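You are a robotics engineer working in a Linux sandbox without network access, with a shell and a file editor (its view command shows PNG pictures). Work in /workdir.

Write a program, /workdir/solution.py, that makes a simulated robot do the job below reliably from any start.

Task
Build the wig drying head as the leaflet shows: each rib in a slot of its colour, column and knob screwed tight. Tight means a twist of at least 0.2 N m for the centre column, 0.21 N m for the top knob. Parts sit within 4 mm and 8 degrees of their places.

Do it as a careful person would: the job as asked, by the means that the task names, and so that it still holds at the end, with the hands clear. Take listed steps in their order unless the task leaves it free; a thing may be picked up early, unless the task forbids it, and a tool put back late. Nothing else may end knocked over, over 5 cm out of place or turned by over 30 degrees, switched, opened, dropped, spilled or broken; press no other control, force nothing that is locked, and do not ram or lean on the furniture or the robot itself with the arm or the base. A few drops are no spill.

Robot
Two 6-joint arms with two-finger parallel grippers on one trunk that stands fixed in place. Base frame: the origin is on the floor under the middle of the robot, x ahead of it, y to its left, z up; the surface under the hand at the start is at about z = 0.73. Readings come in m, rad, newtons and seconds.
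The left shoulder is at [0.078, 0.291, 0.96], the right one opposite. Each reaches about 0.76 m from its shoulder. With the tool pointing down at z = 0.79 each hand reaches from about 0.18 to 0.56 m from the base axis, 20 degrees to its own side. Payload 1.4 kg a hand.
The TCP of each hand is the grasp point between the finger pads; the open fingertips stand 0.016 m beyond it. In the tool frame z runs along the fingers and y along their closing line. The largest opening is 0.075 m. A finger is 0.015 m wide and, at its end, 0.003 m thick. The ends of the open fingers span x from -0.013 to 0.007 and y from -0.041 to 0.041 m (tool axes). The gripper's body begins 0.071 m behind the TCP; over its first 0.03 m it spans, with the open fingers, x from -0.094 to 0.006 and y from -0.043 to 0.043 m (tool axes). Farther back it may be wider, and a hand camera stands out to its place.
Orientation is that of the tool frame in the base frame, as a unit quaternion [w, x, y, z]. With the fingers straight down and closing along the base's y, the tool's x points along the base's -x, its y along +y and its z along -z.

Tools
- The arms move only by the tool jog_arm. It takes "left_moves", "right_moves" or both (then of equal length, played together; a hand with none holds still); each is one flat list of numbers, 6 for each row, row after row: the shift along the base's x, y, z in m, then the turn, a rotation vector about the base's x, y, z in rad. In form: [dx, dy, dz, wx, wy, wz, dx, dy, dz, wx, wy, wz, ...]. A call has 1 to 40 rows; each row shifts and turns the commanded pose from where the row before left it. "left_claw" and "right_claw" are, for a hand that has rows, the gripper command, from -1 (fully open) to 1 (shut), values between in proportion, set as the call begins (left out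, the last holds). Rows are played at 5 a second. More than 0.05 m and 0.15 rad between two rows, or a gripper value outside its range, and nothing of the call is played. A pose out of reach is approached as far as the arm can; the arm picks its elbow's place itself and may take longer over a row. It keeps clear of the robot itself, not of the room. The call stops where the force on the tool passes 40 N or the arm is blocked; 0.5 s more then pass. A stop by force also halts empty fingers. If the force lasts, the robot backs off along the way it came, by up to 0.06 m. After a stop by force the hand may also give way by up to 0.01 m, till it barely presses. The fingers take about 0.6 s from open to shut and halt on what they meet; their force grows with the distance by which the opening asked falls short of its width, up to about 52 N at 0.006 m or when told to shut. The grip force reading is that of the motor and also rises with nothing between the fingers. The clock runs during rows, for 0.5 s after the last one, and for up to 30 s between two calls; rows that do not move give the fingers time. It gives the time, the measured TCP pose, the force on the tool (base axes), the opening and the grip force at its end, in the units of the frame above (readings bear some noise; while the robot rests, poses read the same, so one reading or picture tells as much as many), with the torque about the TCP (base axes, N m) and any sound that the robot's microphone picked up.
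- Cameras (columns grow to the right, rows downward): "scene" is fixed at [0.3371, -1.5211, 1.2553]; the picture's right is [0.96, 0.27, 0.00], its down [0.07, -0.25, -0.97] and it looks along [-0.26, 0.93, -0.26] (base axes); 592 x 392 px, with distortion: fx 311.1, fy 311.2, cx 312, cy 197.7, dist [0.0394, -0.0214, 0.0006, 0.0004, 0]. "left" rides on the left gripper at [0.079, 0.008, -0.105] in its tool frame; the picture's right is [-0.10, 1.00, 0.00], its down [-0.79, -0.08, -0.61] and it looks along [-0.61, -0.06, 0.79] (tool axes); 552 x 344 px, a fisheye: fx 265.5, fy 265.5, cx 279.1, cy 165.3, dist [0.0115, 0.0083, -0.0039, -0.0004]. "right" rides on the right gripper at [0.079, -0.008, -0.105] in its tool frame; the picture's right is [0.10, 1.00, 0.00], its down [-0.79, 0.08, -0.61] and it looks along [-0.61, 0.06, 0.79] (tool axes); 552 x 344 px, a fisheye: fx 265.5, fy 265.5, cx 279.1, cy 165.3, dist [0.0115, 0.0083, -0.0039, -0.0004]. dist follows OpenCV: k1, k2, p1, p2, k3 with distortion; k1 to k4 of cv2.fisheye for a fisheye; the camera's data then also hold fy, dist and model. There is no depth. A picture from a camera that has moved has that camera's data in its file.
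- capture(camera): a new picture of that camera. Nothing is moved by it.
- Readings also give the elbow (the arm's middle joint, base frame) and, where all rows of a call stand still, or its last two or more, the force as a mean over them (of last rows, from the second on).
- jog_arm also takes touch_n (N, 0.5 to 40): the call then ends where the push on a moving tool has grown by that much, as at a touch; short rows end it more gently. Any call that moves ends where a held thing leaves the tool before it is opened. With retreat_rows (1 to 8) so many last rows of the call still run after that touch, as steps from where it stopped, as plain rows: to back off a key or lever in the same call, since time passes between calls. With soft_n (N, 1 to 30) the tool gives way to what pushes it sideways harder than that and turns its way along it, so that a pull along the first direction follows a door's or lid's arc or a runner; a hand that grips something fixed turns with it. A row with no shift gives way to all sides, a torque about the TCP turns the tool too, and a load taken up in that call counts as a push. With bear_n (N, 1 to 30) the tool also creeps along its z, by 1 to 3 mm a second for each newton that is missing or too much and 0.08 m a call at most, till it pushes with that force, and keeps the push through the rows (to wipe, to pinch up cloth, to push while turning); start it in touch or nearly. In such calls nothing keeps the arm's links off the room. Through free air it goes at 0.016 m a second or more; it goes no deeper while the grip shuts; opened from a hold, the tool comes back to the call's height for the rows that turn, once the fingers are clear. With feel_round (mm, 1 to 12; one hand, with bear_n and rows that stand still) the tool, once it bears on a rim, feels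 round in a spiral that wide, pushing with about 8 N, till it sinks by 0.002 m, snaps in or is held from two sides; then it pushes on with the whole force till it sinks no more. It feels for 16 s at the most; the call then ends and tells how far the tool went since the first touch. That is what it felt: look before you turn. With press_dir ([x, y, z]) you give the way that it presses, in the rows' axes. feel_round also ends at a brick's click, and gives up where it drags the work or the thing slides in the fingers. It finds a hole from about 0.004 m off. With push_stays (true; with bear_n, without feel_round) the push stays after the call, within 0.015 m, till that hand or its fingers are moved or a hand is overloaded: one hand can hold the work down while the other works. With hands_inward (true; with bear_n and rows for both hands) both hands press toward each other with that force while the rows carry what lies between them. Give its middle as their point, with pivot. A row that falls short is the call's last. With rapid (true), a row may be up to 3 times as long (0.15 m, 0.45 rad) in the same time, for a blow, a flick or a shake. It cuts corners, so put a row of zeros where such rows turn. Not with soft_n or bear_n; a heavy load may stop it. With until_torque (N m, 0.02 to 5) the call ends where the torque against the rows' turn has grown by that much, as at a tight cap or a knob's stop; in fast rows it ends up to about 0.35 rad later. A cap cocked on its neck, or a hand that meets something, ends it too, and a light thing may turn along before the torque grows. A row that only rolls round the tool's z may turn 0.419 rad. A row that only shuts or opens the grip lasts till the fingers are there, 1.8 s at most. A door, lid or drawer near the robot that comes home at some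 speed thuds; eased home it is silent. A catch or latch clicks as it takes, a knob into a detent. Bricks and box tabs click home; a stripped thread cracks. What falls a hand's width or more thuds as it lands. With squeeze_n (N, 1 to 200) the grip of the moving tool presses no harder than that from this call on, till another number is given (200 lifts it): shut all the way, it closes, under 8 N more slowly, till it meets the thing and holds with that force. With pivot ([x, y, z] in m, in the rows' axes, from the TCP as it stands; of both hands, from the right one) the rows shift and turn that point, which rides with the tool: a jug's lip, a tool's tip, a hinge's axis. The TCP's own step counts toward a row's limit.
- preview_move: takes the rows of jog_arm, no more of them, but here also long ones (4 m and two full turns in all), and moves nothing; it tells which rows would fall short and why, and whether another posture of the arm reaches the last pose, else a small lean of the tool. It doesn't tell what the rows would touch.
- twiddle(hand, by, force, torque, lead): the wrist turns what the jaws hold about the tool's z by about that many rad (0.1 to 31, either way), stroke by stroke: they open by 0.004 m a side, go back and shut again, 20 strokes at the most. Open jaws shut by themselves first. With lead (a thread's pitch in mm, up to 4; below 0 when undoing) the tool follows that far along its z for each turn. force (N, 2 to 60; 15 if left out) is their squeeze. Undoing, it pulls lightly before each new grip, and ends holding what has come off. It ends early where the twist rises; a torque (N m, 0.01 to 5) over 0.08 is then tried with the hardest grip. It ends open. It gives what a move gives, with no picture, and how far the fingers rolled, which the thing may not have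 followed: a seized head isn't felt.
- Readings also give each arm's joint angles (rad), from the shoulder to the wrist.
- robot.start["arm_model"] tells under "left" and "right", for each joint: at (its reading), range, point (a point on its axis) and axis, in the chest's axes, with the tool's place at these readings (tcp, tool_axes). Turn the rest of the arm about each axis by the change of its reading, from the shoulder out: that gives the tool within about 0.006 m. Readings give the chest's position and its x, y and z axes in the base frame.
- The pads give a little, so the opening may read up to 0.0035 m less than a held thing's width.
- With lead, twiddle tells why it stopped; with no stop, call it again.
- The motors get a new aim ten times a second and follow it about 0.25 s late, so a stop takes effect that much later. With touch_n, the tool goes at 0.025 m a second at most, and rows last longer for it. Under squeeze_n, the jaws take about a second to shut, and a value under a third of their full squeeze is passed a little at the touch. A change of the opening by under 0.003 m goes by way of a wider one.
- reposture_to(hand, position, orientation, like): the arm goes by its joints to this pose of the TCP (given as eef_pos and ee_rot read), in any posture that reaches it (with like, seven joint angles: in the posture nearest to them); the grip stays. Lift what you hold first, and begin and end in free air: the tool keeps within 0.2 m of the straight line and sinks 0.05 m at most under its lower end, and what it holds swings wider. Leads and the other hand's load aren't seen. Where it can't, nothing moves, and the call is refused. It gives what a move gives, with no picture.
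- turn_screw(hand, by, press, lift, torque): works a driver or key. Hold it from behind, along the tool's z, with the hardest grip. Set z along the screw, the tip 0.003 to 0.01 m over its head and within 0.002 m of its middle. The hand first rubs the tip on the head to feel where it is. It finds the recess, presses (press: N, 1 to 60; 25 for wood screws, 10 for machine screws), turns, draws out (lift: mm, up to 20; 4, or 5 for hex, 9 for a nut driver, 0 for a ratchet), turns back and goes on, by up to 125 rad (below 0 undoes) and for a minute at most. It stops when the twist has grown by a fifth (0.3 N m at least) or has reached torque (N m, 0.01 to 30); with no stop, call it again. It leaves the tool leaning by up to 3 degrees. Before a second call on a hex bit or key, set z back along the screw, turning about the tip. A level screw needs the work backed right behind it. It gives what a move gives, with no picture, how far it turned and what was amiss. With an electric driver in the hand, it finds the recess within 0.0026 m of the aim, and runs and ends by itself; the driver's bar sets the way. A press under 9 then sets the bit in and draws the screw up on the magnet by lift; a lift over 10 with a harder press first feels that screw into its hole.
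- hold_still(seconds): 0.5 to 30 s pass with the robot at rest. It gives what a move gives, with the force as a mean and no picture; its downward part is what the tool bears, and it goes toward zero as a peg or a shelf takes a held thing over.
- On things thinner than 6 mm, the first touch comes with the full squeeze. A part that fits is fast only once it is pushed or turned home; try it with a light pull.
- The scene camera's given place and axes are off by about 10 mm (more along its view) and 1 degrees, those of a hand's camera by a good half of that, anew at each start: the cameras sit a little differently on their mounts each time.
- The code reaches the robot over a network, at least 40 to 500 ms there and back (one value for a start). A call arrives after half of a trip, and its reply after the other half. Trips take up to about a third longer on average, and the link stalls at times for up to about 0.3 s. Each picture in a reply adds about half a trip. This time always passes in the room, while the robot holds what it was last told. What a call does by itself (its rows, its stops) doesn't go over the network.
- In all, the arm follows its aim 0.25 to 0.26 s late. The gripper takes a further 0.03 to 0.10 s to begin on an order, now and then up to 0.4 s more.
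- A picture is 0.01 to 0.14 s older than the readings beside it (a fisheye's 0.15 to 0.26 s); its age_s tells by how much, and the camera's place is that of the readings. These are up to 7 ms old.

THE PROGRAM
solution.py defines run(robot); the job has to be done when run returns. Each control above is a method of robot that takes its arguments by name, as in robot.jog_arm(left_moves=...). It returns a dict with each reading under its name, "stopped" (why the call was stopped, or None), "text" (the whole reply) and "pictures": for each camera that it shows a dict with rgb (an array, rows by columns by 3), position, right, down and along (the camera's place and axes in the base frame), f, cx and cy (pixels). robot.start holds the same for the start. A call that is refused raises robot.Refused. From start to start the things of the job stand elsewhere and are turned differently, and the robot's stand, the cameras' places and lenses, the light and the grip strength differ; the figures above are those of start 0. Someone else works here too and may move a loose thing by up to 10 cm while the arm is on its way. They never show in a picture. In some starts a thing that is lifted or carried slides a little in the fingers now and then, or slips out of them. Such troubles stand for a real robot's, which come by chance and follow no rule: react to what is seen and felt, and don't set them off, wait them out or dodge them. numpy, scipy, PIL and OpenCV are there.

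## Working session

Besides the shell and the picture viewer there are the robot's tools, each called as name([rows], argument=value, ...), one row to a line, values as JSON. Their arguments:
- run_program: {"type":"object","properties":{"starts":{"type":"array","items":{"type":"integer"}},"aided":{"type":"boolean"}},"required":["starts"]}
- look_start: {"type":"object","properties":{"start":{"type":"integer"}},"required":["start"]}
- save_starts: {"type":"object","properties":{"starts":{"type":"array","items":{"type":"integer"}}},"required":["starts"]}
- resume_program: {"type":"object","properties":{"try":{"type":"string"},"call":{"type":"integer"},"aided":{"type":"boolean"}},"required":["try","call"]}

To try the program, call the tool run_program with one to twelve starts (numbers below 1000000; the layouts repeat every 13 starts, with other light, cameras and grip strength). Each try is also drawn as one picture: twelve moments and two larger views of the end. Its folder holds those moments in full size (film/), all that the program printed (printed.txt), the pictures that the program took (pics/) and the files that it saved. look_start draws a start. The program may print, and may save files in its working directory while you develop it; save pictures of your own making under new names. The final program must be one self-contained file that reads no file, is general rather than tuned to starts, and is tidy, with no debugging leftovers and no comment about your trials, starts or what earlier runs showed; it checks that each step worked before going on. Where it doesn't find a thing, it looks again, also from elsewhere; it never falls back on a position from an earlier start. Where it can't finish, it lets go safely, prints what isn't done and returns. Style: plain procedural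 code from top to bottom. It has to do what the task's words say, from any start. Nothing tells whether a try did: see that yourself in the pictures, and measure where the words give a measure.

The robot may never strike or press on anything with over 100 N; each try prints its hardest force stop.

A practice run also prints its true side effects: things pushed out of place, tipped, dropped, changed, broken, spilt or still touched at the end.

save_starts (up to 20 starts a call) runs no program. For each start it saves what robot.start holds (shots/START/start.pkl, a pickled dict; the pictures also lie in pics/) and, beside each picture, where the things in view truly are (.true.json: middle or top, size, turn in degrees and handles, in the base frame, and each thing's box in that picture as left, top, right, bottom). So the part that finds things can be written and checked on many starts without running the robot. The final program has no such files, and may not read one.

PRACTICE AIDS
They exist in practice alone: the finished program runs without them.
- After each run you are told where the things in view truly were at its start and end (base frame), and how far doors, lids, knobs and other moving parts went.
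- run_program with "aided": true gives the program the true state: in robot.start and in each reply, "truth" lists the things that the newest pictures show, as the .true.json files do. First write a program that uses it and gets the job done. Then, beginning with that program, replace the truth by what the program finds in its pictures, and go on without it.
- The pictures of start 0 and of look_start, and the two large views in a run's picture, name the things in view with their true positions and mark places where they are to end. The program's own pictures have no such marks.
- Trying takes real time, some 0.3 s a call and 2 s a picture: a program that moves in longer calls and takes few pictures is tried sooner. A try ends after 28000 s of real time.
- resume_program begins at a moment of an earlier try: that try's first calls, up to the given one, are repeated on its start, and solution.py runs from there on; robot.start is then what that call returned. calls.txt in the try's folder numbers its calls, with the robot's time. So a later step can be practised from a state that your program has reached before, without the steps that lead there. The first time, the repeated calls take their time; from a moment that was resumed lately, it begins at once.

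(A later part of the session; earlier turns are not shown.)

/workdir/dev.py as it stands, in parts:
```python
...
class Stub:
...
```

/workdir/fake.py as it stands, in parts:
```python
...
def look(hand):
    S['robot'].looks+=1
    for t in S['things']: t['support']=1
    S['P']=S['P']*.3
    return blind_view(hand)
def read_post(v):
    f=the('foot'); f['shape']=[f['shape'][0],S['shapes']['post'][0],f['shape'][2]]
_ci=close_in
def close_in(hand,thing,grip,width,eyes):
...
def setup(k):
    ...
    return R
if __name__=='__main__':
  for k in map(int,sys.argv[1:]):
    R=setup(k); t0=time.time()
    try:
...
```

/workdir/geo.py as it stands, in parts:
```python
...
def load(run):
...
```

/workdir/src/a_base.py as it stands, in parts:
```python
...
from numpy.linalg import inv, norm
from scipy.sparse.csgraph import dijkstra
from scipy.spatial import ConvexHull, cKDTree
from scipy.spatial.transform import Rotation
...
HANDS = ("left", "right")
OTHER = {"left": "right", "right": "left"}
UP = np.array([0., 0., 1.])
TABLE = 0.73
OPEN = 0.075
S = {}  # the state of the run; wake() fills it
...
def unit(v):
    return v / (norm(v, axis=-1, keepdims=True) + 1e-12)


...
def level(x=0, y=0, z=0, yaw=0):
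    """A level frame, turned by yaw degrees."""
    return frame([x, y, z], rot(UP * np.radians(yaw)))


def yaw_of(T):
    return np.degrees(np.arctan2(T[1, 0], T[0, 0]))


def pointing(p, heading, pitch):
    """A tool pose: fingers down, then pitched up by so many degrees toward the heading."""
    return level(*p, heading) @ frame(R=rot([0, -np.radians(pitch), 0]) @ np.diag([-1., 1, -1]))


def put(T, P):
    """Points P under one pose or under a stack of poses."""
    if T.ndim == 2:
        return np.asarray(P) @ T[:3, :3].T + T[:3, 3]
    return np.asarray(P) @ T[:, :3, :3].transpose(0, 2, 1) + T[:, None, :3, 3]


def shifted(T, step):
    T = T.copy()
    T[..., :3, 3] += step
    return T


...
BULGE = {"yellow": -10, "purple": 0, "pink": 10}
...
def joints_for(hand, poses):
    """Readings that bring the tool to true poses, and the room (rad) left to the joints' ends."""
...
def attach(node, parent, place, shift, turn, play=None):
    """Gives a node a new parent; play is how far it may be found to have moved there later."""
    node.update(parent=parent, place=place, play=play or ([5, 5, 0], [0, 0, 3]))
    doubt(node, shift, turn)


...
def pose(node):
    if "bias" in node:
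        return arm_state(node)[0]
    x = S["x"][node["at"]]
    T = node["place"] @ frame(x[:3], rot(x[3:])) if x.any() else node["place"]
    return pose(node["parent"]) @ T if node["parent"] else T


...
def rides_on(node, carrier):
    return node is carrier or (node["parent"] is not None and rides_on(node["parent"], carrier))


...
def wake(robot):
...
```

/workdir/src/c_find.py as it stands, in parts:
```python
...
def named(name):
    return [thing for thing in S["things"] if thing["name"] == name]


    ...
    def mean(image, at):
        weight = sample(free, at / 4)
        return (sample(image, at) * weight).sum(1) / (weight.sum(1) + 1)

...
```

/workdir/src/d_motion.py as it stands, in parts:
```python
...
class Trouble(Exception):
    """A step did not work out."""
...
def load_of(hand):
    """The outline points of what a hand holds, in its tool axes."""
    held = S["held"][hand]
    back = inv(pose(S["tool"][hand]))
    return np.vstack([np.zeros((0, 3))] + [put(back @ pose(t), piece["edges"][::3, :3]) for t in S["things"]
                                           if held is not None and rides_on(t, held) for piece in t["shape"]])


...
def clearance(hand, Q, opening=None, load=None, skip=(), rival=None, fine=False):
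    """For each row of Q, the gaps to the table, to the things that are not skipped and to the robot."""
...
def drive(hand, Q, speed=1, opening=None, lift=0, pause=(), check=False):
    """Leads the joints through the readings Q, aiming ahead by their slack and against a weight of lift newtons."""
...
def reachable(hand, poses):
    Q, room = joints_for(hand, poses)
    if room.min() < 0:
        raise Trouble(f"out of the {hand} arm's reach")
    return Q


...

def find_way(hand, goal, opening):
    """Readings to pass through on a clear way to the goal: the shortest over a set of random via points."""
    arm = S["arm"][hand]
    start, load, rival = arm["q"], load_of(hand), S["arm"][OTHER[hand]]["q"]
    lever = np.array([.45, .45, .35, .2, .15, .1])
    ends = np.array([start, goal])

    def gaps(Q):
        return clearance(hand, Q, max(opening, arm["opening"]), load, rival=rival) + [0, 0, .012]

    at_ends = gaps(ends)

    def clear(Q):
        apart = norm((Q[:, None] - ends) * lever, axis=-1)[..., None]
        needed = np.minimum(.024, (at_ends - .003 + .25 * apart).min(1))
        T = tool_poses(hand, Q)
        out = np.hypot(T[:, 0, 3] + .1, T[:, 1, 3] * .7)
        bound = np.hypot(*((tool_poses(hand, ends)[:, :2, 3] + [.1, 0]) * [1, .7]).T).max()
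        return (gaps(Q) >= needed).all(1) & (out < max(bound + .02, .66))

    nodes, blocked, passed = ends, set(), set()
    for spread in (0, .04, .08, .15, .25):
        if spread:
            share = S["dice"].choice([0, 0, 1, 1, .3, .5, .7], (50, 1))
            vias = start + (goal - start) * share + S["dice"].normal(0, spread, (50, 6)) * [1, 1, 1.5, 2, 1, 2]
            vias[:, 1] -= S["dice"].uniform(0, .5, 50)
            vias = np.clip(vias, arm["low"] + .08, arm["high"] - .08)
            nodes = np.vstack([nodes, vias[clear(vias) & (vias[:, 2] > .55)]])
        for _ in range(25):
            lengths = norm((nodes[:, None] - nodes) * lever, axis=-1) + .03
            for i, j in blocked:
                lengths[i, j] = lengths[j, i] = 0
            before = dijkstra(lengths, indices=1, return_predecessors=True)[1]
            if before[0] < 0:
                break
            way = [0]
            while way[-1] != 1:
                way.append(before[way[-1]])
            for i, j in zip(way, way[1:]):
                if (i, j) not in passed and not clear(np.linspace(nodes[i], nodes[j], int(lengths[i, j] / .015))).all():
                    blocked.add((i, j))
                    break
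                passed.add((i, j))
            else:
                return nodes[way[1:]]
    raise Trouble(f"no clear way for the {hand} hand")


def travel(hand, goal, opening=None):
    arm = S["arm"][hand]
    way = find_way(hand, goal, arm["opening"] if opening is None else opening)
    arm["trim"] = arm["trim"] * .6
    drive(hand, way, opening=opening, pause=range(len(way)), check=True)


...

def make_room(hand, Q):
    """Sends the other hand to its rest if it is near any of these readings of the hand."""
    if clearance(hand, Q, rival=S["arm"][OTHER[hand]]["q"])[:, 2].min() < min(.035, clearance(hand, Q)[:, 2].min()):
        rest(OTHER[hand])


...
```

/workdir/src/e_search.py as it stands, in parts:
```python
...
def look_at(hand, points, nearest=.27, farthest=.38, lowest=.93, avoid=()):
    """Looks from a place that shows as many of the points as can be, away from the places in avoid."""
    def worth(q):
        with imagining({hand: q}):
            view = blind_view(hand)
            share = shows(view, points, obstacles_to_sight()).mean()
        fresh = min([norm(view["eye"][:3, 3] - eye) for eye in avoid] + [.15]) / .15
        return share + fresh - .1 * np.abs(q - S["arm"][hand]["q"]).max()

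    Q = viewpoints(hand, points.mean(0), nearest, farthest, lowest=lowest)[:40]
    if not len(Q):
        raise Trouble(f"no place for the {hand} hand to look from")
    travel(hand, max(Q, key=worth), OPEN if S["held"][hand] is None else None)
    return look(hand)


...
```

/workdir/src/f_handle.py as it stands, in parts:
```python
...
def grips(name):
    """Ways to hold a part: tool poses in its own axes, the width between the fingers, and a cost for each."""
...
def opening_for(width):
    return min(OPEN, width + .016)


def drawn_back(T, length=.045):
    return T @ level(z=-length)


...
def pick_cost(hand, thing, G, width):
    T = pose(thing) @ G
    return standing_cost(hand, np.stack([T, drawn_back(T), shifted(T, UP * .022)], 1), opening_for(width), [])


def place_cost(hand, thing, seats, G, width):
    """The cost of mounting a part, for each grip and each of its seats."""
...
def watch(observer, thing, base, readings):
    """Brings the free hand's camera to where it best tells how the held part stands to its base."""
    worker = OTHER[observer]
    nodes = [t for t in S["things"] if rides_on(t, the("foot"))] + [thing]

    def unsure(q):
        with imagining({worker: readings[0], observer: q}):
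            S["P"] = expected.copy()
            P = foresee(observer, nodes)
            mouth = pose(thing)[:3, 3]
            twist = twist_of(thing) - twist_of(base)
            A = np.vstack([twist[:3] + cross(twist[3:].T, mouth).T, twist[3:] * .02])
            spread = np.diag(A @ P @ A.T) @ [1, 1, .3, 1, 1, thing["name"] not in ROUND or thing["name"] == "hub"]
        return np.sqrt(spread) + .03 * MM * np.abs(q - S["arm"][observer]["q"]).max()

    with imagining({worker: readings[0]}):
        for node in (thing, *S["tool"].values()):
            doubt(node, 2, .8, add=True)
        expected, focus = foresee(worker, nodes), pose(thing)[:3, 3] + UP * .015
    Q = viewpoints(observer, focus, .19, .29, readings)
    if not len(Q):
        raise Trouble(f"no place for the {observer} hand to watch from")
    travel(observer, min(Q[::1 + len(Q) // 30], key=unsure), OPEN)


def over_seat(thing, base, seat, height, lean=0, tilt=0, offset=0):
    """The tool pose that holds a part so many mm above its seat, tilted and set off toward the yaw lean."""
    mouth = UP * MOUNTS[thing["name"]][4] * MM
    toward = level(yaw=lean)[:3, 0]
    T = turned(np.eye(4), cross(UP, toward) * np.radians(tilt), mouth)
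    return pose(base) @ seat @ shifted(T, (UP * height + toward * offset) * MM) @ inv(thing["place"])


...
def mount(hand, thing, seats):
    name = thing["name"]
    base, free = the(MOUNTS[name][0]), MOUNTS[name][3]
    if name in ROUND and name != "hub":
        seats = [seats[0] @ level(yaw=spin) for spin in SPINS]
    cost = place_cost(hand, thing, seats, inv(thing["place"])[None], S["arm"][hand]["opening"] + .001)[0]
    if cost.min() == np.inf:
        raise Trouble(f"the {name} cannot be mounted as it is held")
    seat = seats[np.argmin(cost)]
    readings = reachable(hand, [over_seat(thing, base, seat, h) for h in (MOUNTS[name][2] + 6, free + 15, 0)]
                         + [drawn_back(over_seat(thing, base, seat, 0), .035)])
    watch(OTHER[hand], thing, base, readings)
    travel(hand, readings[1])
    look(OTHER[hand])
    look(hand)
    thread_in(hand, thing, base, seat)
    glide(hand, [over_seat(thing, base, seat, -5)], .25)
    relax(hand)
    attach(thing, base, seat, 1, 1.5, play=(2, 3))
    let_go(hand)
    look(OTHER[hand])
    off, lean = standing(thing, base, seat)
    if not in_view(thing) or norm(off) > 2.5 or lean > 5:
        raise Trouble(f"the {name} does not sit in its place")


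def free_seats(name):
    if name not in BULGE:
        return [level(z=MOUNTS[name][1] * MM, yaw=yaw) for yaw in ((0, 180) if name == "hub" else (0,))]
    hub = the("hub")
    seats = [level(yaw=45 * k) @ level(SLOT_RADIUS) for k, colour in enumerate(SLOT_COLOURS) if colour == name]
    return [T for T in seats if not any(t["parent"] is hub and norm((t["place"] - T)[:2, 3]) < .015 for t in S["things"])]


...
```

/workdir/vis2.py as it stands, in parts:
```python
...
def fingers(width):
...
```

View /workdir/start0/pics/000_left.png

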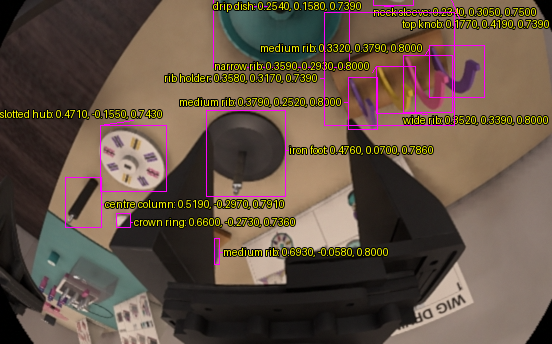

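```bash
cd /workdir; python3 - <<'E'
import re
s=open('src/d_motion.py').read()
old=s[s.index("    nodes, blocked, passed = ends, set(), set()"):s.index("        for _ in range(25):")]
new='''    nodes, blocked, passed = ends, set(), set()
    for spread in (0, .02, .04, .08, .15, .25):
        if spread == .02:
            poses = [shifted(T @ level(z=-back), UP * up - T[:3, 3] * [1, 1, 0] * up * inward)
                     for T in tool_poses(hand, ends) for back in (0, .04) for inward in (0, 1.2)
                     for up in (0, .04, .09, .15, .22) if up or (back and not inward)]
            vias, room = joints_for(hand, poses)
            nodes = np.vstack([nodes, vias[clear(vias) & (room > .04)]])
        elif spread:
            share = S["dice"].choice([0, 0, 1, 1, .3, .5, .7], (50, 1))
            vias = start + (goal - start) * share + S["dice"].normal(0, spread, (50, 6)) * [1, 1, 1.5, 2, 1, 2]
            vias[:, 1] -= S["dice"].uniform(0, .5, 50)
            vias = np.clip(vias, arm["low"] + .08, arm["high"] - .08)
            nodes = np.vstack([nodes, vias[clear(vias) & (vias[:, 2] > .55)]])
'''
s=s.replace(old,new)
open('src/d_motion.py','w').write(s)
E
timeout 550 python3 fake.py 0 2>&1 | tail -70
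```

```text
0 post cpu 0.4 sim 5
   take l dish at [ 3.  1. 24.] pitch 20 head -40 [0.26 0.16 0.75] room [0.7]
   put  l slot 56 pitch 20 head 71 room [0.53] gaps [ 19.91   7.   211.04] eye [ -58.4  -253.06   37.11]
0 dish cpu 2.5 sim 26
   take l foot at [ 0.  0. 84.] pitch 0 head -109 [0.48 0.07 0.81] room [0.42]
TROUBLE 0 foot no clear way for the left hand
  File "/workdir/fake.py", line 32, in close_in
    _ci(hand,thing,grip,width,eyes)
    ~~~^^^^^^^^^^^^^^^^^^^^^^^^^^^^
  File "/workdir/src/f_handle.py", line 141, in close_in
    travel(hand, standoff, opening_for(width))
    ~~~~~~^^^^^^^^^^^^^^^^^^^^^^^^^^^^^^^^^^^^
  File "/workdir/src/d_motion.py", line 239, in travel
    way = find_way(hand, goal, arm["opening"] if opening is None else opening)
  File "/workdir/src/d_motion.py", line 234, in find_way
    raise Trouble(f"no clear way for the {hand} hand")

total 0 cpu 5 sim 35 calls 18 looks 9
```

```bash
cd /workdir; cat > u3.py <<'E'
import sys; sys.argv=sys.argv[:1]
exec(open('fake.py').read().split("if __name__")[0])
_fw=find_way
def find_way(hand,goal,opening):
    try: return _fw(hand,goal,opening)
    except Trouble:
        a=S['arm'][hand]; Q=np.linspace(a['q'],goal,12)
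        print('q',a['q'],goal,a['opening'],opening)
        print(np.c_[tool_poses(hand,Q)[:,:3,3]*1e3,clearance(hand,Q,max(opening,a['opening']),rival=S['arm'][OTHER[hand]]['q'])*1e3])
        print('other',pose(S['tool'][OTHER[hand]])[:3,3]); raise
setup(0)
for st in STEPS: do(st)
E
python3 u3.py 2>&1 | head -30
```

```text
   take l dish at [ 3.  1. 24.] pitch 20 head -40 [0.26 0.16 0.75] room [0.7]
   put  l slot 56 pitch 20 head 71 room [0.53] gaps [ 19.91   7.   211.04] eye [ -58.4  -253.06   37.11]
   take l foot at [ 0.  0. 84.] pitch 0 head -109 [0.48 0.07 0.81] room [0.42]
q [0.26 0.97 1.24 0.96 1.22 1.5 ] [ 0.59  0.94  0.94  1.27  1.57 -1.31] 0.044 0.025
[[480.9   84.23 794.85  47.8   17.5  211.04]
 [468.3   80.42 799.16  50.39   3.25 211.04]
 [457.4   79.54 803.    53.03   0.   211.04]
 [448.95  80.95 806.7   56.08   0.   204.63]
 [443.49  83.85 810.58  59.83   0.   195.13]
 [441.28  87.28 814.94  64.5    3.6  195.19]
 [442.29  90.24 820.02  70.23  14.49 198.11]
 [446.2   91.77 826.    76.65  15.69 204.32]
 [452.39  91.03 832.95  84.25  10.44 201.88]
 [460.07  87.37 840.85  92.94   7.35 198.96]
 [468.28  80.39 849.6  102.47   8.46 195.6 ]
 [476.    70.   859.   112.5   18.34 192.26]]
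other [ 0.3  -0.32  1.02]
Traceback (most recent call last):
  File "/workdir/u3.py", line 12, in <module>
    for st in STEPS: do(st)
                     ~~^^^^
  File "/workdir/src/g_run.py", line 18, in do
    bring_foot()
    ~~~~~~~~~~^^
  File "/workdir/src/f_handle.py", line 363, in bring_foot
    close_in(hand, foot, grip, width, [hand])
    ~~~~~~~~^^^^^^^^^^^^^^^^^^^^^^^^^^^^^^^^^
  File "<string>", line 32, in close_in
  File "/workdir/src/f_handle.py", line 141, in close_in
    travel(hand, standoff, opening_for(width))
```

```bash
cd /workdir; python3 - <<'E'
s=open('src/d_motion.py').read()
s=s.replace("needed = np.minimum(.024, (at_ends - .003 + .25 * apart).min(1))","needed = np.minimum(margin, (at_ends - .003 + .25 * np.maximum(apart - near, 0)).min(1))")
s=s.replace("""    nodes, blocked, passed = ends, set(), set()
    for spread in (0, .02, .04, .08, .15, .25):
""","""    nodes, passed = ends, set()
    for spread, margin, near in ((0, .024, 0), (.02, .024, .03), (.04, .02, .08), (.08, .016, .1), (.15, .012, .15)):
        blocked = set()
""")
s=s.replace("for _ in range(25):","for _ in range(60):")
open('src/d_motion.py','w').write(s)
E
timeout 550 python3 fake.py 0 2>&1 | tail -70
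```

```text
0 post cpu 0.7 sim 5
   take l dish at [ 3.  1. 24.] pitch 20 head -40 [0.26 0.16 0.75] room [0.7]
   put  l slot 56 pitch 20 head 71 room [0.53] gaps [ 19.91   7.   211.04] eye [ -58.4  -253.06   37.11]
0 dish cpu 3.5 sim 26
   take l foot at [ 0.  0. 84.] pitch 0 head -109 [0.48 0.07 0.81] room [0.42]
0 foot cpu 2.5 sim 26
   take l sleeve at [ 2.  0. 38.] pitch 10 head -66 [0.23 0.3  0.77] room [0.49]
   put  l slot 36 pitch 10 head 51 room [0.56] gaps [ 51.53   9.24 100.53] eye [  19.81 -263.62   93.69]
0 sleeve cpu 3.4 sim 29
   take r hub at [ 0.  0. 32.] pitch 0 head -54 [ 0.47 -0.15  0.76] room [0.7]
TROUBLE 0 hub no place for the left hand to watch from
  File "/workdir/src/g_run.py", line 20, in do
    install(next_rib() if step == "rib" else the(step))
    ~~~~~~~^^^^^^^^^^^^^^^^^^^^^^^^^^^^^^^^^^^^^^^^^^^^
  File "/workdir/src/f_handle.py", line 335, in install
    mount(plan[-1][0], thing, seats)
    ~~~~~^^^^^^^^^^^^^^^^^^^^^^^^^^^
  File "/workdir/src/f_handle.py", line 306, in mount
    watch(OTHER[hand], thing, base, readings)
    ~~~~~^^^^^^^^^^^^^^^^^^^^^^^^^^^^^^^^^^^^
  File "/workdir/src/f_handle.py", line 232, in watch
    raise Trouble(f"no place for the {observer} hand to watch from")

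total 0 cpu 13 sim 97 calls 50 looks 21
```

```bash
cd /workdir; cat > u3.py <<'E'
import sys; sys.argv=sys.argv[:1]
exec(open('fake.py').read().split("if __name__")[0])
def viewpoints2(hand, focus, nearest, farthest, rival=None, lowest=TABLE):
    arm, dice = S["arm"][hand], S["dice"]; N=4000
    bearing = np.degrees(np.arctan2(*(focus - arm["base"])[1::-1]))
    hp=dice.uniform([-150, -30,-40], [150, 90,40], (N, 3))
    poses = np.array([pointing([0, 0, 0], bearing + heading, pitch)@level(yaw=roll) for heading, pitch,roll in hp])
    d=dice.uniform(nearest, farthest, (N, 1))
    sight = unit(dice.uniform([-.42, -.15, 1], [-.1, .15, 1], (N, 3))) * d
    poses[:, :3, 3] = focus - (poses[:, :3, :3] @ (sight + S["camera"][hand]["place"][:3, 3])[..., None])[..., 0]
    Q, room = joints_for(hand, poses); k=room>.08
    print('reach',k.sum())
    others = np.vstack([S["arm"][OTHER[hand]]["q"]] + ([] if rival is None else list(rival)))
    g=clearance(hand, Q[k], OPEN, rival=others); print('table',(g[:,0]>.03).sum(),'things',(g[:,1]>.03).sum(),'robot',(g[:,2]>.02).sum())
    ok=(g>[.03,.03,.02]).all(1); print(np.c_[hp[k],d[k]*1e3,(poses[k]@S['camera'][hand]['place'])[:,:3,3]*1e3-focus*1e3][ok][:25].round())
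_vp=viewpoints
def viewpoints(*a,**k):
    r=_vp(*a,**k)
    if not len(r): viewpoints2(*a,**k)
    return r
setup(0)
for st in STEPS: do(st)
E
python3 u3.py 2>&1 | head -40; python3 -c "
exec(open('/workdir/dev.py').read())
s=pickle.load(open('shots/0/start.pkl','rb')); wake(Stub(s)); print(S['camera']['left']['place'], S['arm']['left']['low'],S['arm']['left']['high'],S['arm']['left']['base'])"
```

```text
   take l dish at [ 3.  1. 24.] pitch 20 head -40 [0.26 0.16 0.75] room [0.7]
   put  l slot 56 pitch 20 head 71 room [0.53] gaps [ 19.91   7.   211.04] eye [ -58.4  -253.06   37.11]
   take l foot at [ 0.  0. 84.] pitch 0 head -109 [0.48 0.07 0.81] room [0.42]
   take l sleeve at [ 2.  0. 38.] pitch 10 head -66 [0.23 0.3  0.77] room [0.49]
   put  l slot 36 pitch 10 head 51 room [0.56] gaps [ 51.53   9.24 100.53] eye [  19.81 -263.62   93.69]
   take r hub at [ 0.  0. 32.] pitch 0 head -54 [ 0.47 -0.15  0.76] room [0.7]
reach 1596
table 1595 things 1535 robot 77
[[ -28.   73.  -36.  268.  -84.  249.   50.]
 [ -36.   79.   -5.  271.  -51.  266.   14.]
 [ 148.  -20.   17.  260.   10.   41.  257.]
 [ -25.   62.   26.  273.  -78.  255.   59.]
 [ -42.   56.   19.  250.   49.  233.   76.]
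 [ -44.   42.  -11.  270.    9.  231.  138.]
 [ -65.   65.  -12.  230.   73.  210.   58.]
 [ -39.   63.   17.  269.   18.  247.  106.]
 [ 106.  -28.   -7.  257.   60.   79.  237.]
 [ -37.   83.  -21.  259.  -51.  253.    9.]
 [ -43.   51.  -12.  280.   -4.  250.  126.]
 [ -47.   64.   12.  262.    8.  248.   83.]
 [ -25.   72.   16.  261.  -58.  252.   35.]
 [ -14.   59.   22.  283. -118.  246.   76.]
 [ -47.   46.   19.  276.   77.  239.  114.]
 [ -15.   72.  -17.  286. -115.  259.   43.]
 [ -36.   68.   -0.  254.  -43.  248.   34.]
 [ -61.   50.   -8.  286.   49.  268.   87.]
 [ -31.   80.  -21.  245.  -50.  240.    9.]
 [ -17.   71.   10.  283. -122.  248.   62.]
 [ -56.   58.   -3.  281.   31.  265.   90.]
 [ -54.   50.    7.  269.   40.  251.   87.]
 [ -55.   55.   -2.  284.   16.  259.  114.]
 [ -46.   61.   27.  250.   56.  237.   59.]
 [ -37.   62.   19.  270.  -39.  261.   59.]]
Traceback (most recent call last):
  File "/workdir/u3.py", line 22, in <module>
    for st in STEPS: do(st)
                     ~~^^^^
  File "/workdir/src/g_run.py", line 20, in do
    install(next_rib() if step == "rib" else the(step))
    ~~~~~~~^^^^^^^^^^^^^^^^^^^^^^^^^^^^^^^^^^^^^^^^^^^^
[[-0.1  -0.79 -0.61  0.08]
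 [ 1.   -0.08 -0.06  0.01]
 [-0.   -0.61  0.79 -0.11]
 [ 0.    0.    0.    1.  ]] [-2.58 -1.54  0.03 -1.54  0.03 -2.06] [3.02 2.06 3.05 1.54 3.11 2.06] [0.06 0.3  0.92]
```

```bash
cd /workdir; python3 - <<'E'
s=open('src/d_motion.py').read()
old=s[s.index("def viewpoints("):]
new='''def viewpoints(hand, focus, nearest, farthest, rival=(), lowest=TABLE):
    """Clear readings from which the hand's camera looks at the focus past the fingers."""
    arm, dice = S["arm"][hand], S["dice"]
    bearing = np.degrees(np.arctan2(*(focus - arm["base"])[1::-1]))
    others = np.vstack([S["arm"][OTHER[hand]]["q"], *rival])
    found = np.zeros((0, 6))
    for _ in range(8):
        poses = np.array([pointing([0, 0, 0], bearing + heading, pitch) @ level(yaw=roll)
                          for heading, pitch, roll in dice.uniform([-120, -20, -25], [120, 80, 25], (400, 3))])
        sight = unit(dice.uniform([-.42, -.15, 1], [-.1, .15, 1], (400, 3))) * dice.uniform(nearest, farthest, (400, 1))
        poses[:, :3, 3] = focus - np.einsum("nij,nj->ni", poses[:, :3, :3], sight + S["camera"][hand]["place"][:3, 3])
        poses = poses[(poses[:, 2, 3] > lowest) & (np.hypot(poses[:, 0, 3] + .1, poses[:, 1, 3] * .7) < .66)]
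        Q, room = joints_for(hand, poses)
        Q = Q[room > .08]
        if len(Q):
            found = np.vstack([found, Q[(clearance(hand, Q, OPEN, rival=others) > [.03, .025, .012]).all(1)]])
        if len(found) > 40:
            break
    return found[np.argsort(np.abs(found - arm["q"]).max(1))][:40]
'''
s=s.replace(old,new)
open('src/d_motion.py','w').write(s)
s=open('src/f_handle.py').read()
s=s.replace("viewpoints(observer, focus, .19, .29, readings)","viewpoints(observer, focus, .19, .3, readings)")
s=s.replace("min(Q[::1 + len(Q) // 30], key=unsure)","min(Q, key=unsure)")
open('src/f_handle.py','w').write(s)
E
timeout 550 python3 fake.py 0 2>&1 | tail -70
```

```text
0 post cpu 1.4 sim 5
   take l dish at [ 3.  1. 24.] pitch 20 head -40 [0.26 0.16 0.75] room [0.7]
   put  l slot 56 pitch 20 head 71 room [0.53] gaps [ 19.91   7.   211.04] eye [ -95.09 -264.77   51.29]
0 dish cpu 4.1 sim 26
   take l foot at [ 0.  0. 84.] pitch 0 head -109 [0.48 0.07 0.81] room [0.42]
0 foot cpu 4.7 sim 25
   take l sleeve at [ 2.  0. 38.] pitch 10 head -66 [0.23 0.3  0.77] room [0.49]
   put  l slot 36 pitch 10 head 51 room [0.56] gaps [ 51.53   9.24 100.53] eye [  67.37 -210.19  108.75]
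0 sleeve cpu 3.7 sim 29
   take r hub at [ 0.  0. 32.] pitch 0 head -54 [ 0.47 -0.15  0.76] room [0.7]
   put  r slot -24 pitch 0 head -39 room [0.57] gaps [86.7   9.55 94.78] eye [-71.91 225.44  38.45]
0 hub cpu 5.1 sim 29
   take r column at [ 0.  0. 94.] pitch 0 head -83 [ 0.52 -0.3   0.82] room [0.47]
   put  r slot -39 pitch 0 head -54 room [0.3] gaps [174.5   60.   140.94] eye [ 84.71 174.37  52.19]
0 column cpu 3.5 sim 25
   take l purple at [20.  0. 90.] pitch 0 head 20 [0.35 0.39 0.83] room [0.76]
TROUBLE 0 rib no clear way for the left hand
  File "/workdir/src/f_handle.py", line 335, in install
    mount(plan[-1][0], thing, seats)
    ~~~~~^^^^^^^^^^^^^^^^^^^^^^^^^^^
  File "/workdir/src/f_handle.py", line 307, in mount
    travel(hand, readings[1])
    ~~~~~~^^^^^^^^^^^^^^^^^^^
  File "/workdir/src/d_motion.py", line 240, in travel
    way = find_way(hand, goal, arm["opening"] if opening is None else opening)
  File "/workdir/src/d_motion.py", line 235, in find_way
    raise Trouble(f"no clear way for the {hand} hand")

total 0 cpu 36 sim 156 calls 81 looks 35
```

```bash
cd /workdir; cat > u3.py <<'E'
import sys; K=int(sys.argv[1]); sys.argv=sys.argv[:1]
exec(open('fake.py').read().split("if __name__")[0])
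_fw=find_way
def find_way(hand,goal,opening):
    try: return _fw(hand,goal,opening)
    except Trouble:
        a=S['arm'][hand]; Q=np.linspace(a['q'],goal,12)
        print('q',a['q'],goal,a['opening'],opening)
        print(np.c_[tool_poses(hand,Q)[:,:3,3]*1e3,clearance(hand,Q,max(opening,a['opening']),rival=S['arm'][OTHER[hand]]['q'])*1e3])
        print('other',pose(S['tool'][OTHER[hand]])[:3,3]); raise
setup(K)
for st in STEPS: do(st)
E
python3 u3.py 0 2>&1 | grep -A15 '^q '
```

```text
q [-0.3   0.39  1.88  0.86  1.57  0.05] [ 1.12  0.29  1.75  1.11  1.57 -1.65] 0.004 0.004
[[350.32 385.67 849.5   30.    12.25 123.79]
 [358.02 354.61 855.54  36.04   4.08 125.88]
 [363.49 322.81 861.61  42.11   7.12 130.8 ]
 [366.57 290.05 867.71  48.21   0.   139.74]
 [366.95 256.17 873.83  54.33   0.   151.99]
 [364.16 221.15 879.98  60.48  11.56 165.76]
 [357.64 185.14 886.15  66.65  35.14 175.66]
 [346.79 148.47 892.33  72.83  32.01 119.45]
 [331.05 111.74 898.53  79.03  12.75  77.41]
 [309.95  75.71 904.75  85.25   2.    49.43]
 [283.21  41.38 910.97  91.47   4.25  23.04]
 [250.75   9.85 917.2   97.7   10.09  26.66]]
other [ 0.28 -0.06  0.89]
Traceback (most recent call last):
  File "/workdir/u3.py", line 12, in <module>
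```

```bash
cd /workdir; python3 - <<'E'
s=open('src/f_handle.py').read()
s=s.replace("""                         + [drawn_back(over_seat(thing, base, seat, 0), .035)])
    watch(OTHER[hand], thing, base, readings)
""","""                         + [drawn_back(over_seat(thing, base, seat, 0), .035)])
    above, room = joints_for(hand, [over_seat(thing, base, seat, free + h) for h in (50, 90, 130)])
    watch(OTHER[hand], thing, base, np.vstack([readings, above[room > 0]]))
""")
open('src/f_handle.py','w').write(s)
E
timeout 550 python3 fake.py 0 2>&1 | tail -n +14
```

```text
   put  r slot -39 pitch 0 head -54 room [0.3] gaps [174.5   60.   140.94] eye [-238.58   45.02   71.49]
0 column cpu 2.8 sim 25
   take l purple at [20.  0. 90.] pitch 0 head 20 [0.35 0.39 0.83] room [0.76]
TROUBLE 0 rib no clear way for the left hand
  File "/workdir/fake.py", line 32, in close_in
    _ci(hand,thing,grip,width,eyes)
    ~~~^^^^^^^^^^^^^^^^^^^^^^^^^^^^
  File "/workdir/src/f_handle.py", line 141, in close_in
    travel(hand, standoff, opening_for(width))
    ~~~~~~^^^^^^^^^^^^^^^^^^^^^^^^^^^^^^^^^^^^
  File "/workdir/src/d_motion.py", line 240, in travel
    way = find_way(hand, goal, arm["opening"] if opening is None else opening)
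  File "/workdir/src/d_motion.py", line 235, in find_way
    raise Trouble(f"no clear way for the {hand} hand")

total 0 cpu 26 sim 139 calls 74 looks 33
```

```bash
cd /workdir; python3 - <<'E'
s=open('src/d_motion.py').read()
old=s[s.index("def travel("):s.index("def make_room(")]
new='''def travel(hand, goal, opening=None, shoo=True):
    """Moves to the readings by a clear way; with shoo, the other hand is sent to its rest if it bars the way."""
    arm = S["arm"][hand]
    try:
        way = find_way(hand, goal, arm["opening"] if opening is None else opening)
    except Trouble:
        if not shoo:
            raise
        rest(OTHER[hand])
        way = find_way(hand, goal, arm["opening"] if opening is None else opening)
    arm["trim"] = arm["trim"] * .6
    drive(hand, way, opening=opening, pause=range(len(way)), check=True)


def rest(hand):
    side = 1 if hand == "left" else -1
    travel(hand, reachable(hand, pointing([.3, .32 * side, 1.04], 0, 10))[0], shoo=False)


def travel_to_any(hand, goals, opening=None, shoo=True):
    """Moves to the first of the goals to which there is a way."""
    for goal in goals[:4]:
        try:
            return travel(hand, goal, opening, shoo)
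        except Trouble as trouble:
            print(trouble)
    raise Trouble(f"no place for the {hand} hand to go to")


'''
s=s.replace(old,new)
open('src/d_motion.py','w').write(s)

s=open('src/e_search.py').read()
s=s.replace("""    Q = viewpoints(hand, points.mean(0), nearest, farthest, lowest=lowest)[:40]
    if not len(Q):
        raise Trouble(f"no place for the {hand} hand to look from")
    travel(hand, max(Q, key=worth), OPEN if S["held"][hand] is None else None)
""","""    Q = viewpoints(hand, points.mean(0), nearest, farthest, lowest=lowest)
    travel_to_any(hand, sorted(Q, key=worth, reverse=True), OPEN if S["held"][hand] is None else None)
""")
open('src/e_search.py','w').write(s)

s=open('src/f_handle.py').read()
s=s.replace("""    Q = viewpoints(observer, focus, .19, .3, readings)
    if not len(Q):
        raise Trouble(f"no place for the {observer} hand to watch from")
    travel(observer, min(Q, key=unsure), OPEN)
""","""    travel_to_any(observer, sorted(viewpoints(observer, focus, .19, .3, readings), key=unsure), OPEN, shoo=False)
""")
s=s.replace("""    above, room = joints_for(hand, [over_seat(thing, base, seat, free + h) for h in (50, 90, 130)])
    watch(OTHER[hand], thing, base, np.vstack([readings, above[room > 0]]))
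    travel(hand, readings[1])
    look(OTHER[hand])
    look(hand)
""","""    make_room(hand, readings)
    travel(hand, readings[1])
    watch(OTHER[hand], thing, base, readings)
    look(OTHER[hand])
    look(hand)
""")
s=s.replace("travel(hand, standoff, opening_for(width))","travel(hand, standoff, opening_for(width), shoo=not rides_on(thing, S[\"tool\"][OTHER[hand]]))")
open('src/f_handle.py','w').write(s)
E
(timeout 570 python3 fake.py 1 > v/f1.txt 2>&1 &) ; timeout 570 python3 fake.py 0 2>&1 | tail -n +11; tail -n 12 v/f1.txt
```

```text
   put  r slot -24 pitch 0 head -39 room [0.57] gaps [86.7   9.55 94.78] eye [  2.47 233.56  58.24]
0 hub cpu 6.9 sim 31
   take r column at [ 0.  0. 94.] pitch 0 head -83 [ 0.52 -0.3   0.82] room [0.47]
   put  r slot -39 pitch 0 head -54 room [0.3] gaps [174.5   60.   140.94] eye [ 97.27 203.27 142.62]
0 column cpu 4.4 sim 30
   take l purple at [20.  0. 90.] pitch 0 head 20 [0.35 0.39 0.83] room [0.76]
TROUBLE 0 rib no clear way for the left hand
  File "/workdir/src/f_handle.py", line 333, in install
    mount(plan[-1][0], thing, seats)
    ~~~~~^^^^^^^^^^^^^^^^^^^^^^^^^^^
  File "/workdir/src/f_handle.py", line 304, in mount
    travel(hand, readings[1])
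    ~~~~~~^^^^^^^^^^^^^^^^^^^
  File "/workdir/src/d_motion.py", line 247, in travel
    way = find_way(hand, goal, arm["opening"] if opening is None else opening)
  File "/workdir/src/d_motion.py", line 235, in find_way
    raise Trouble(f"no clear way for the {hand} hand")

total 0 cpu 44 sim 166 calls 85 looks 35
  File "/workdir/src/f_handle.py", line 333, in install
    mount(plan[-1][0], thing, seats)
    ~~~~~^^^^^^^^^^^^^^^^^^^^^^^^^^^
  File "/workdir/src/f_handle.py", line 304, in mount
    travel(hand, readings[1])
    ~~~~~~^^^^^^^^^^^^^^^^^^^
  File "/workdir/src/d_motion.py", line 247, in travel
    way = find_way(hand, goal, arm["opening"] if opening is None else opening)
  File "/workdir/src/d_motion.py", line 235, in find_way
    raise Trouble(f"no clear way for the {hand} hand")

total 1 cpu 42 sim 169 calls 84 looks 35
```

```bash
cd /workdir; python3 - <<'E'
s=open('fake.py').read()
s=s.replace("if __name__=='__main__':","""def prebuilt(yaw=None):
    f=the('foot'); read_post(None)
    bearing = np.degrees(np.arctan2(*(WORKPLACE - S["arm"]["left"]["base"][:2])[::-1])); y=yaw_of(pose(f)); y+=(bearing - y) % 45 - 22.5
    f['place']=level(*WORKPLACE,0,y if yaw is None else yaw)
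    for n in ('dish','sleeve','hub','column'): attach(the(n),f,free_seats(n)[0],1,1)
    for h in HANDS: S['arm'][h].update(dict.fromkeys(('q','aim','goal'),reachable(h, pointing([.3, .32 * (1 if h=='left' else -1), 1.04], 0, 10))[0]))
if __name__=='__main__':""")
s=s.replace("R=setup(k); t0=time.time()","R=setup(k); t0=time.time(); PRE=os.environ.get('PRE')\n    if PRE: prebuilt()")
s=s.replace("for st in STEPS:\n","for st in STEPS[6 if PRE else 0:]:\n")
open('fake.py','w').write(s)
E
cat > u3.py <<'E'
import sys; K=int(sys.argv[1]); sys.argv=sys.argv[:1]
exec(open('fake.py').read().split("if __name__")[0])
_fw=find_way
def find_way(hand,goal,opening):
    try: return _fw(hand,goal,opening)
    except Trouble:
        a=S['arm'][hand]
        for q in (a['q'],goal):
            T=tool_poses(hand,q)[0]; Q,room=joints_for(hand,[shifted(T,UP*u) for u in np.arange(0,.2,.02)])
            print('q',q,a['opening'],opening)
            print(np.c_[tool_poses(hand,Q)[:,:3,3]*1e3,clearance(hand,Q,max(opening,a['opening']),rival=S['arm'][OTHER[hand]]['q'])*1e3,room])
        print('other',pose(S['tool'][OTHER[hand]])[:3,3]); sys.exit()
setup(K); prebuilt()
for st in STEPS[6:]: do(st)
E
python3 u3.py 0 2>&1 | tail -30
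```

```text
   take l purple at [20.  0. 90.] pitch 0 head 20 [0.35 0.39 0.83] room [0.76]
q [-0.3   0.39  1.88  0.86  1.57  0.05] 0.004 0.004
[[ 350.32  385.67  849.5    30.     12.25  123.79    0.67]
 [ 350.32  385.67  869.5    50.     32.25  118.7     0.6 ]
 [ 350.32  385.67  889.5    70.     55.81  113.16    0.52]
 [ 350.32  385.67  909.5    90.     60.    108.96    0.45]
 [ 350.32  385.67  929.5   110.     60.    106.27    0.37]
 [ 350.32  385.67  949.5   130.     60.    105.17    0.3 ]
 [ 350.32  385.67  969.5   150.     60.    105.74    0.22]
 [ 350.32  385.67  989.5   170.     60.    107.99    0.14]
 [ 350.32  385.67 1009.5   189.9    60.    111.87    0.06]
 [ 350.32  385.67 1029.5   189.9    60.    117.31   -0.03]]
q [ 1.12  0.29  1.75  1.11  1.57 -1.65] 0.004 0.004
[[ 250.75    9.85  917.2    97.7    10.09   76.33    0.41]
 [ 250.75    9.85  937.2   117.7    17.84   82.23    0.35]
 [ 250.75    9.85  957.2   137.7    18.25   87.96    0.27]
 [ 250.75    9.85  977.2   157.7    18.25   87.97    0.19]
 [ 250.75    9.85  997.2   177.7    18.25   87.95    0.11]
 [ 250.75    9.85 1017.2   189.9    20.73   87.88    0.03]
 [ 250.75    9.85 1037.2   189.9    29.11   87.8    -0.06]
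 [ 256.03   -0.96 1057.97  189.9    39.91   87.71   -1.  ]
 [ 268.14  -25.79 1084.5   189.9    60.     87.67   -1.  ]
 [ 287.05  -64.54 1130.92  189.9    60.     87.87   -1.  ]]
other [ 0.3  -0.32  1.04]
```

```bash
cd /workdir; python3 - <<'E'
s=open('src/d_motion.py').read()
old=s[s.index("            poses = [shifted(T @ level(z=-back)"):s.index("            vias, room = joints_for(hand, poses)")]
new='''            steps = [UP * up for up in (.04, .09, .15, .22)]
            steps += [put(level(yaw=yaw), out) for yaw in range(0, 360, 45) for out in ((.05, 0, .015), (.11, 0, .05))]
            poses = [shifted(T, step) for T in tool_poses(hand, ends) for step in steps + [T[:3, 2] * -.05]]
'''
s=s.replace(old,new).replace("for _ in range(60):","for _ in range(100):")
open('src/d_motion.py','w').write(s)
E
(PRE=1 timeout 570 python3 fake.py 1 > v/f1.txt 2>&1 &) ; PRE=1 timeout 570 python3 fake.py 0 2>&1 ; tail -n 12 v/f1.txt
```

```text
   take l purple at [20.  0. 90.] pitch 0 head 20 [0.35 0.39 0.83] room [0.76]
TROUBLE 0 rib no clear way for the left hand
  File "/workdir/src/f_handle.py", line 333, in install
    mount(plan[-1][0], thing, seats)
    ~~~~~^^^^^^^^^^^^^^^^^^^^^^^^^^^
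  File "/workdir/src/f_handle.py", line 304, in mount
    travel(hand, readings[1])
    ~~~~~~^^^^^^^^^^^^^^^^^^^
  File "/workdir/src/d_motion.py", line 247, in travel
    way = find_way(hand, goal, arm["opening"] if opening is None else opening)
  File "/workdir/src/d_motion.py", line 235, in find_way
    raise Trouble(f"no clear way for the {hand} hand")

total 0 cpu 28 sim 9 calls 7 looks 2
  File "/workdir/src/f_handle.py", line 333, in install
    mount(plan[-1][0], thing, seats)
    ~~~~~^^^^^^^^^^^^^^^^^^^^^^^^^^^
  File "/workdir/src/f_handle.py", line 304, in mount
    travel(hand, readings[1])
    ~~~~~~^^^^^^^^^^^^^^^^^^^
  File "/workdir/src/d_motion.py", line 247, in travel
    way = find_way(hand, goal, arm["opening"] if opening is None else opening)
  File "/workdir/src/d_motion.py", line 235, in find_way
    raise Trouble(f"no clear way for the {hand} hand")

total 1 cpu 24 sim 9 calls 7 looks 2
```

```bash
cd /workdir; python3 - <<'E'
s=open('src/d_motion.py').read()
old=s[s.index("def find_way("):s.index("def travel(")]
new='''def find_way(hand, goal, opening):
    """Readings to pass through on a clear way to the goal, found by growing a tree from either end."""
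    arm, dice = S["arm"][hand], S["dice"]
    load, rival = load_of(hand), S["arm"][OTHER[hand]]["q"]
    lever = np.array([.45, .45, .35, .2, .15, .1])  # about how far a joint moves the hand
    ends = np.array([arm["q"], goal])

    def gaps(Q):
        return clearance(hand, Q, max(opening, arm["opening"]), load, rival=rival) + [0, 0, .012]

    def outward(Q):
        return norm((tool_poses(hand, Q)[:, :2, 3] + [.1, 0]) * [1, .7], axis=1)

    def advance(a, b):
        """The readings on the line from a to b, as far as it is clear."""
        line = np.linspace(a, b, int(norm((b - a) * lever) / .015) + 2)
        for first in range(0, len(line), 8):
            Q = line[first:first + 8]
            apart = np.maximum(norm((Q[:, None] - ends) * lever, axis=-1)[..., None] - near, 0)
            clear = (gaps(Q) >= np.minimum(margin, (at_ends - .003 + .25 * apart).min(1))).all(1) & (outward(Q) < bound)
            if not clear.all():
                return line[:max(first + np.argmin(clear) - 1, 1)]
        return line

    def grow(tree, target):
        way = min(tree, key=lambda w: norm((w[-1] - target) * lever))
        tree.append(way + [advance(way[-1], target)[-1]])
        return tree[-1]

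    def straighten(way):
        for k in range(len(way) - 1, 0, -1):
            if k == 1 or np.array_equal(advance(way[0], way[k])[-1], way[k]):
                return [way[k]] + straighten(way[k:])
        return []

    at_ends, bound = gaps(ends), max(outward(ends).max() + .02, .66)
    raised, room = joints_for(hand, [shifted(T, UP * up) for up in (.06, .12, .18) for T in tool_poses(hand, ends)])
    trees = [[[q]] for q in ends]
    for turn in range(-1, 400):
        margin, near = (.022, .04) if turn < 60 else (.014, .1)
        side = turn % 2
        target = ends[side] + (ends[1 - side] - ends[side]) * dice.uniform(0, .6) + dice.normal(0, .07, 6) / lever
        if turn < 6:
            target = raised[turn] if turn >= 0 and room[turn] > .04 else ends[side]
        way = grow(trees[side], np.clip(target, np.minimum(arm["low"] + .04, ends.min(0)),
                                        np.maximum(arm["high"] - .04, ends.max(0))))
        back = grow(trees[1 - side], way[-1])
        if np.array_equal(back[-1], way[-1]):
            way = way + back[-2::-1]
            return straighten(way[::-1] if side else way)
    raise Trouble(f"no clear way for the {hand} hand")


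'''
s=s.replace(old,new)
open('src/d_motion.py','w').write(s)
s=open('src/a_base.py').read()
s=s.replace("from scipy.sparse.csgraph import dijkstra\n","")
open('src/a_base.py','w').write(s)
s=open('fake.py').read()
s=s.replace("_ci=close_in","""_fw=find_way
def find_way(*a):
    t=time.time(); w=_fw(*a)
    if time.time()-t>1.5 or len(w)>3: print('      way %.1f s'%(time.time()-t),len(w))
    return w
_ci=close_in""")
open('fake.py','w').write(s)
E
(PRE=1 timeout 570 python3 fake.py 1 > v/f1.txt 2>&1 &) ; PRE=1 timeout 570 python3 fake.py 0 2>&1 ; tail -n 12 v/f1.txt
```

```text
   take l purple at [20.  0. 90.] pitch 0 head 20 [0.35 0.39 0.83] room [0.76]
      way 2.7 s 4
   put  l slot -159 pitch 0 head -159 room [0.41] gaps [143.7   29.46  75.68] eye [  12.45 -201.26   39.27]
0 rib cpu 9.8 sim 33
   take l pink at [29.  0. 90.] pitch 0 head 20 [0.37 0.35 0.83] room [0.74]
      way 0.5 s 4
      way 1.5 s 4
   put  l slot 66 pitch 0 head 66 room [0.43] gaps [143.7   28.28 169.87] eye [-232.68   -9.11  122.15]
0 rib cpu 6.4 sim 35
   take l yellow at [ 9.  0. 89.] pitch 10 head 20 [0.37 0.3  0.83] room [0.96]
   put  l slot -24 pitch 10 head -24 room [0.53] gaps [142.23  27.4  148.67] eye [-154.17 -150.04  120.55]
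0 rib cpu 5.4 sim 31
   take l purple at [20.  0. 90.] pitch 0 head 20 [0.4  0.26 0.83] room [0.7]
      way 0.4 s 4
   put  l slot 21 pitch 0 head 21 room [0.38] gaps [143.7   27.16 173.43] eye [  37.51 -238.58   37.94]
0 rib cpu 7.0 sim 33
   take r purple at [-31.   0. 116.] pitch 70 head 43 [ 0.67 -0.08  0.85] room [0.88]
TROUBLE 0 rib no place to change hands
  File "/workdir/fake.py", line 69, in <module>
    t1=time.time(); c=R.clock; do(st); print(k,st,'cpu %.1f sim %.0f'%(time.time()-t1,R.clock-c),flush=True)
                               ~~^^^^
  File "/workdir/src/g_run.py", line 20, in do
    install(next_rib() if step == "rib" else the(step))
    ~~~~~~~^^^^^^^^^^^^^^^^^^^^^^^^^^^^^^^^^^^^^^^^^^^^
  File "/workdir/src/f_handle.py", line 332, in install
    hand_over(plan[0][0], thing, plan[1][1])
    ~~~~~~~~~^^^^^^^^^^^^^^^^^^^^^^^^^^^^^^^
  File "/workdir/src/f_handle.py", line 200, in hand_over
    raise Trouble("no place to change hands")

total 0 cpu 31 sim 140 calls 69 looks 30
   take l pink at [29.  0. 90.] pitch 0 head 15 [0.43 0.41 0.83] room [0.59]
      way 2.7 s 4
   put  l slot -159 pitch 0 head -159 room [0.43] gaps [143.7   28.28  68.62] eye [   6.53 -188.81   29.97]
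1 rib cpu 9.2 sim 30
   take l yellow at [ 9.  0. 89.] pitch 10 head 15 [0.42 0.36 0.83] room [0.89]
   put  l slot -69 pitch 10 head -69 room [0.53] gaps [142.23  27.4  141.96] eye [-211.98  -70.24  169.4 ]
1 rib cpu 7.7 sim 34
   take l purple at [20.  0. 90.] pitch 0 head 15 [0.41 0.45 0.83] room [0.61]
```

```bash
cd /workdir; cat > u4.py <<'E'
import sys; K=int(sys.argv[1]); sys.argv=sys.argv[:1]
exec(open('fake.py').read().split("if __name__")[0])
setup(K); prebuilt()
def desc(G):
    return '(%3.0f %3.0f) ang %4.0f cam%s'%(G[0,3]*1e3,G[2,3]*1e3,np.degrees(np.arctan2(-G[0,2],-G[2,2])),'+' if G[1,1]<0 else '-')
for t in [t for t in S['things'] if t['name'] in BULGE and pose(t)[1,3]<.1]:
    G,width,lik=grips(t['name']); print(t['name'],pose(t)[:3,3],yaw_of(pose(t)))
    for h in HANDS:
        c=pick_cost(h,t,G,width); print(' pick',h,[desc(G[k])+' %.1f'%c[k] for k in np.argsort(c)[:6] if c[k]<9], (c<9).sum(), sorted({round(np.degrees(np.arctan2(-g[0,2],-g[2,2]))) for g in G[c<9]}))
for name in BULGE:
    t=named(name)[0]; G,width,lik=grips(name); seats=free_seats(name)
    for h in HANDS:
        c=place_cost(h,t,seats,G,width)
        for j,s in enumerate(seats):
            ok=c[:,j]<9
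            print(name,h,'slot %.0f'%yaw_of(pose(the('hub'))@s),ok.sum(),{cam:sorted({round(np.degrees(np.arctan2(-g[0,2],-g[2,2]))) for g in G[ok] if (g[1,1]<0)==(cam=='+')}) for cam in '+-'})
E
python3 u4.py 0 2>&1 | cut -c1-330
```

```text
yellow [ 0.72 -0.09  0.74] 43.0
 pick left [] 0 []
 pick right ['(-31 115) ang  -80 cam- 0.8', '(-31 116) ang  -70 cam- 0.8', '(-31 114) ang  -90 cam- 0.9', '(-19 110) ang  -80 cam- 0.9', '(-30 116) ang  -60 cam- 0.9', '(-19 111) ang  -70 cam- 0.9'] 15 [-90, -80, -70, -60]
purple [ 0.69 -0.06  0.74] 43.0
 pick left [] 0 []
 pick right ['(-31 116) ang  -70 cam- 0.8', '(-31 115) ang  -80 cam- 0.8', '(-30 116) ang  -60 cam- 0.9', '(-31 114) ang  -90 cam- 0.9', '(-15 110) ang  -80 cam- 0.9', '(-15 111) ang  -70 cam- 1.0'] 18 [-90, -80, -70, -60, -50]
pink [ 0.79 -0.16  0.74] 43.0
 pick left [] 0 []
 pick right ['(-31 115) ang  -80 cam- 1.0', '(-31 114) ang  -90 cam- 1.8'] 2 [-90, -80]
purple [ 0.76 -0.12  0.74] 43.0
 pick left [] 0 []
 pick right ['(-31 115) ang  -80 cam- 0.8', '(-31 116) ang  -70 cam- 0.9', '(-15 110) ang  -80 cam- 1.0', '(-15 111) ang  -70 cam- 1.1', '( -1 103) ang  -80 cam- 1.1', '(-31 114) ang  -90 cam- 1.2'] 8 [-90, -80, -70]
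yellow left slot -24 18 {'+': [], '-': [-30, -20, -10, 0]}
yellow left slot 156 30 {'+': [-10, 0, 10, 20, 30, 40, 50, 60], '-': []}
yellow right slot -24 19 {'+': [], '-': [-30, -20, -10, 0, 10]}
yellow right slot 156 28 {'+': [-10, 0, 10, 20, 30, 40, 50], '-': []}
purple left slot 21 28 {'+': [-10, 0], '-': [-40, -30, -20, -10, 0, 10]}
purple left slot 111 42 {'+': [-10, 0, 10, 20, 30, 40, 50, 60, 70, 80], '-': []}
purple left slot -159 59 {'+': [-10, 0, 10, 20, 30, 40, 50, 60], '-': [-30, -20, -10, 0, 10, 20]}
purple left slot -69 19 {'+': [], '-': [-40, -30, -20, -10, 0]}
purple right slot 21 14 {'+': [], '-': [-40, -30, -20, -10]}
purple right slot 111 3 {'+': [], '-': [-40, -30]}
purple right slot -159 32 {'+': [0, 10, 20, 30, 40, 50, 60], '-': []}
purple right slot -69 19 {'+': [], '-': [-10, 0, 10, 20]}
pink left slot 66 58 {'+': [-10, 0, 10, 20, 30, 40, 50, 60], '-': [-30, -20, -10, 0, 10, 20]}
pink left slot -114 28 {'+': [-10, 0], '-': [-50, -40, -30, -20, -10, 0, 10]}
pink right slot 66 14 {'+': [], '-': [-50, -40, -30, -20, -10]}
pink right slot -114 42 {'+': [0, 10, 20, 30, 40, 50, 60, 70, 80], '-': []}
```

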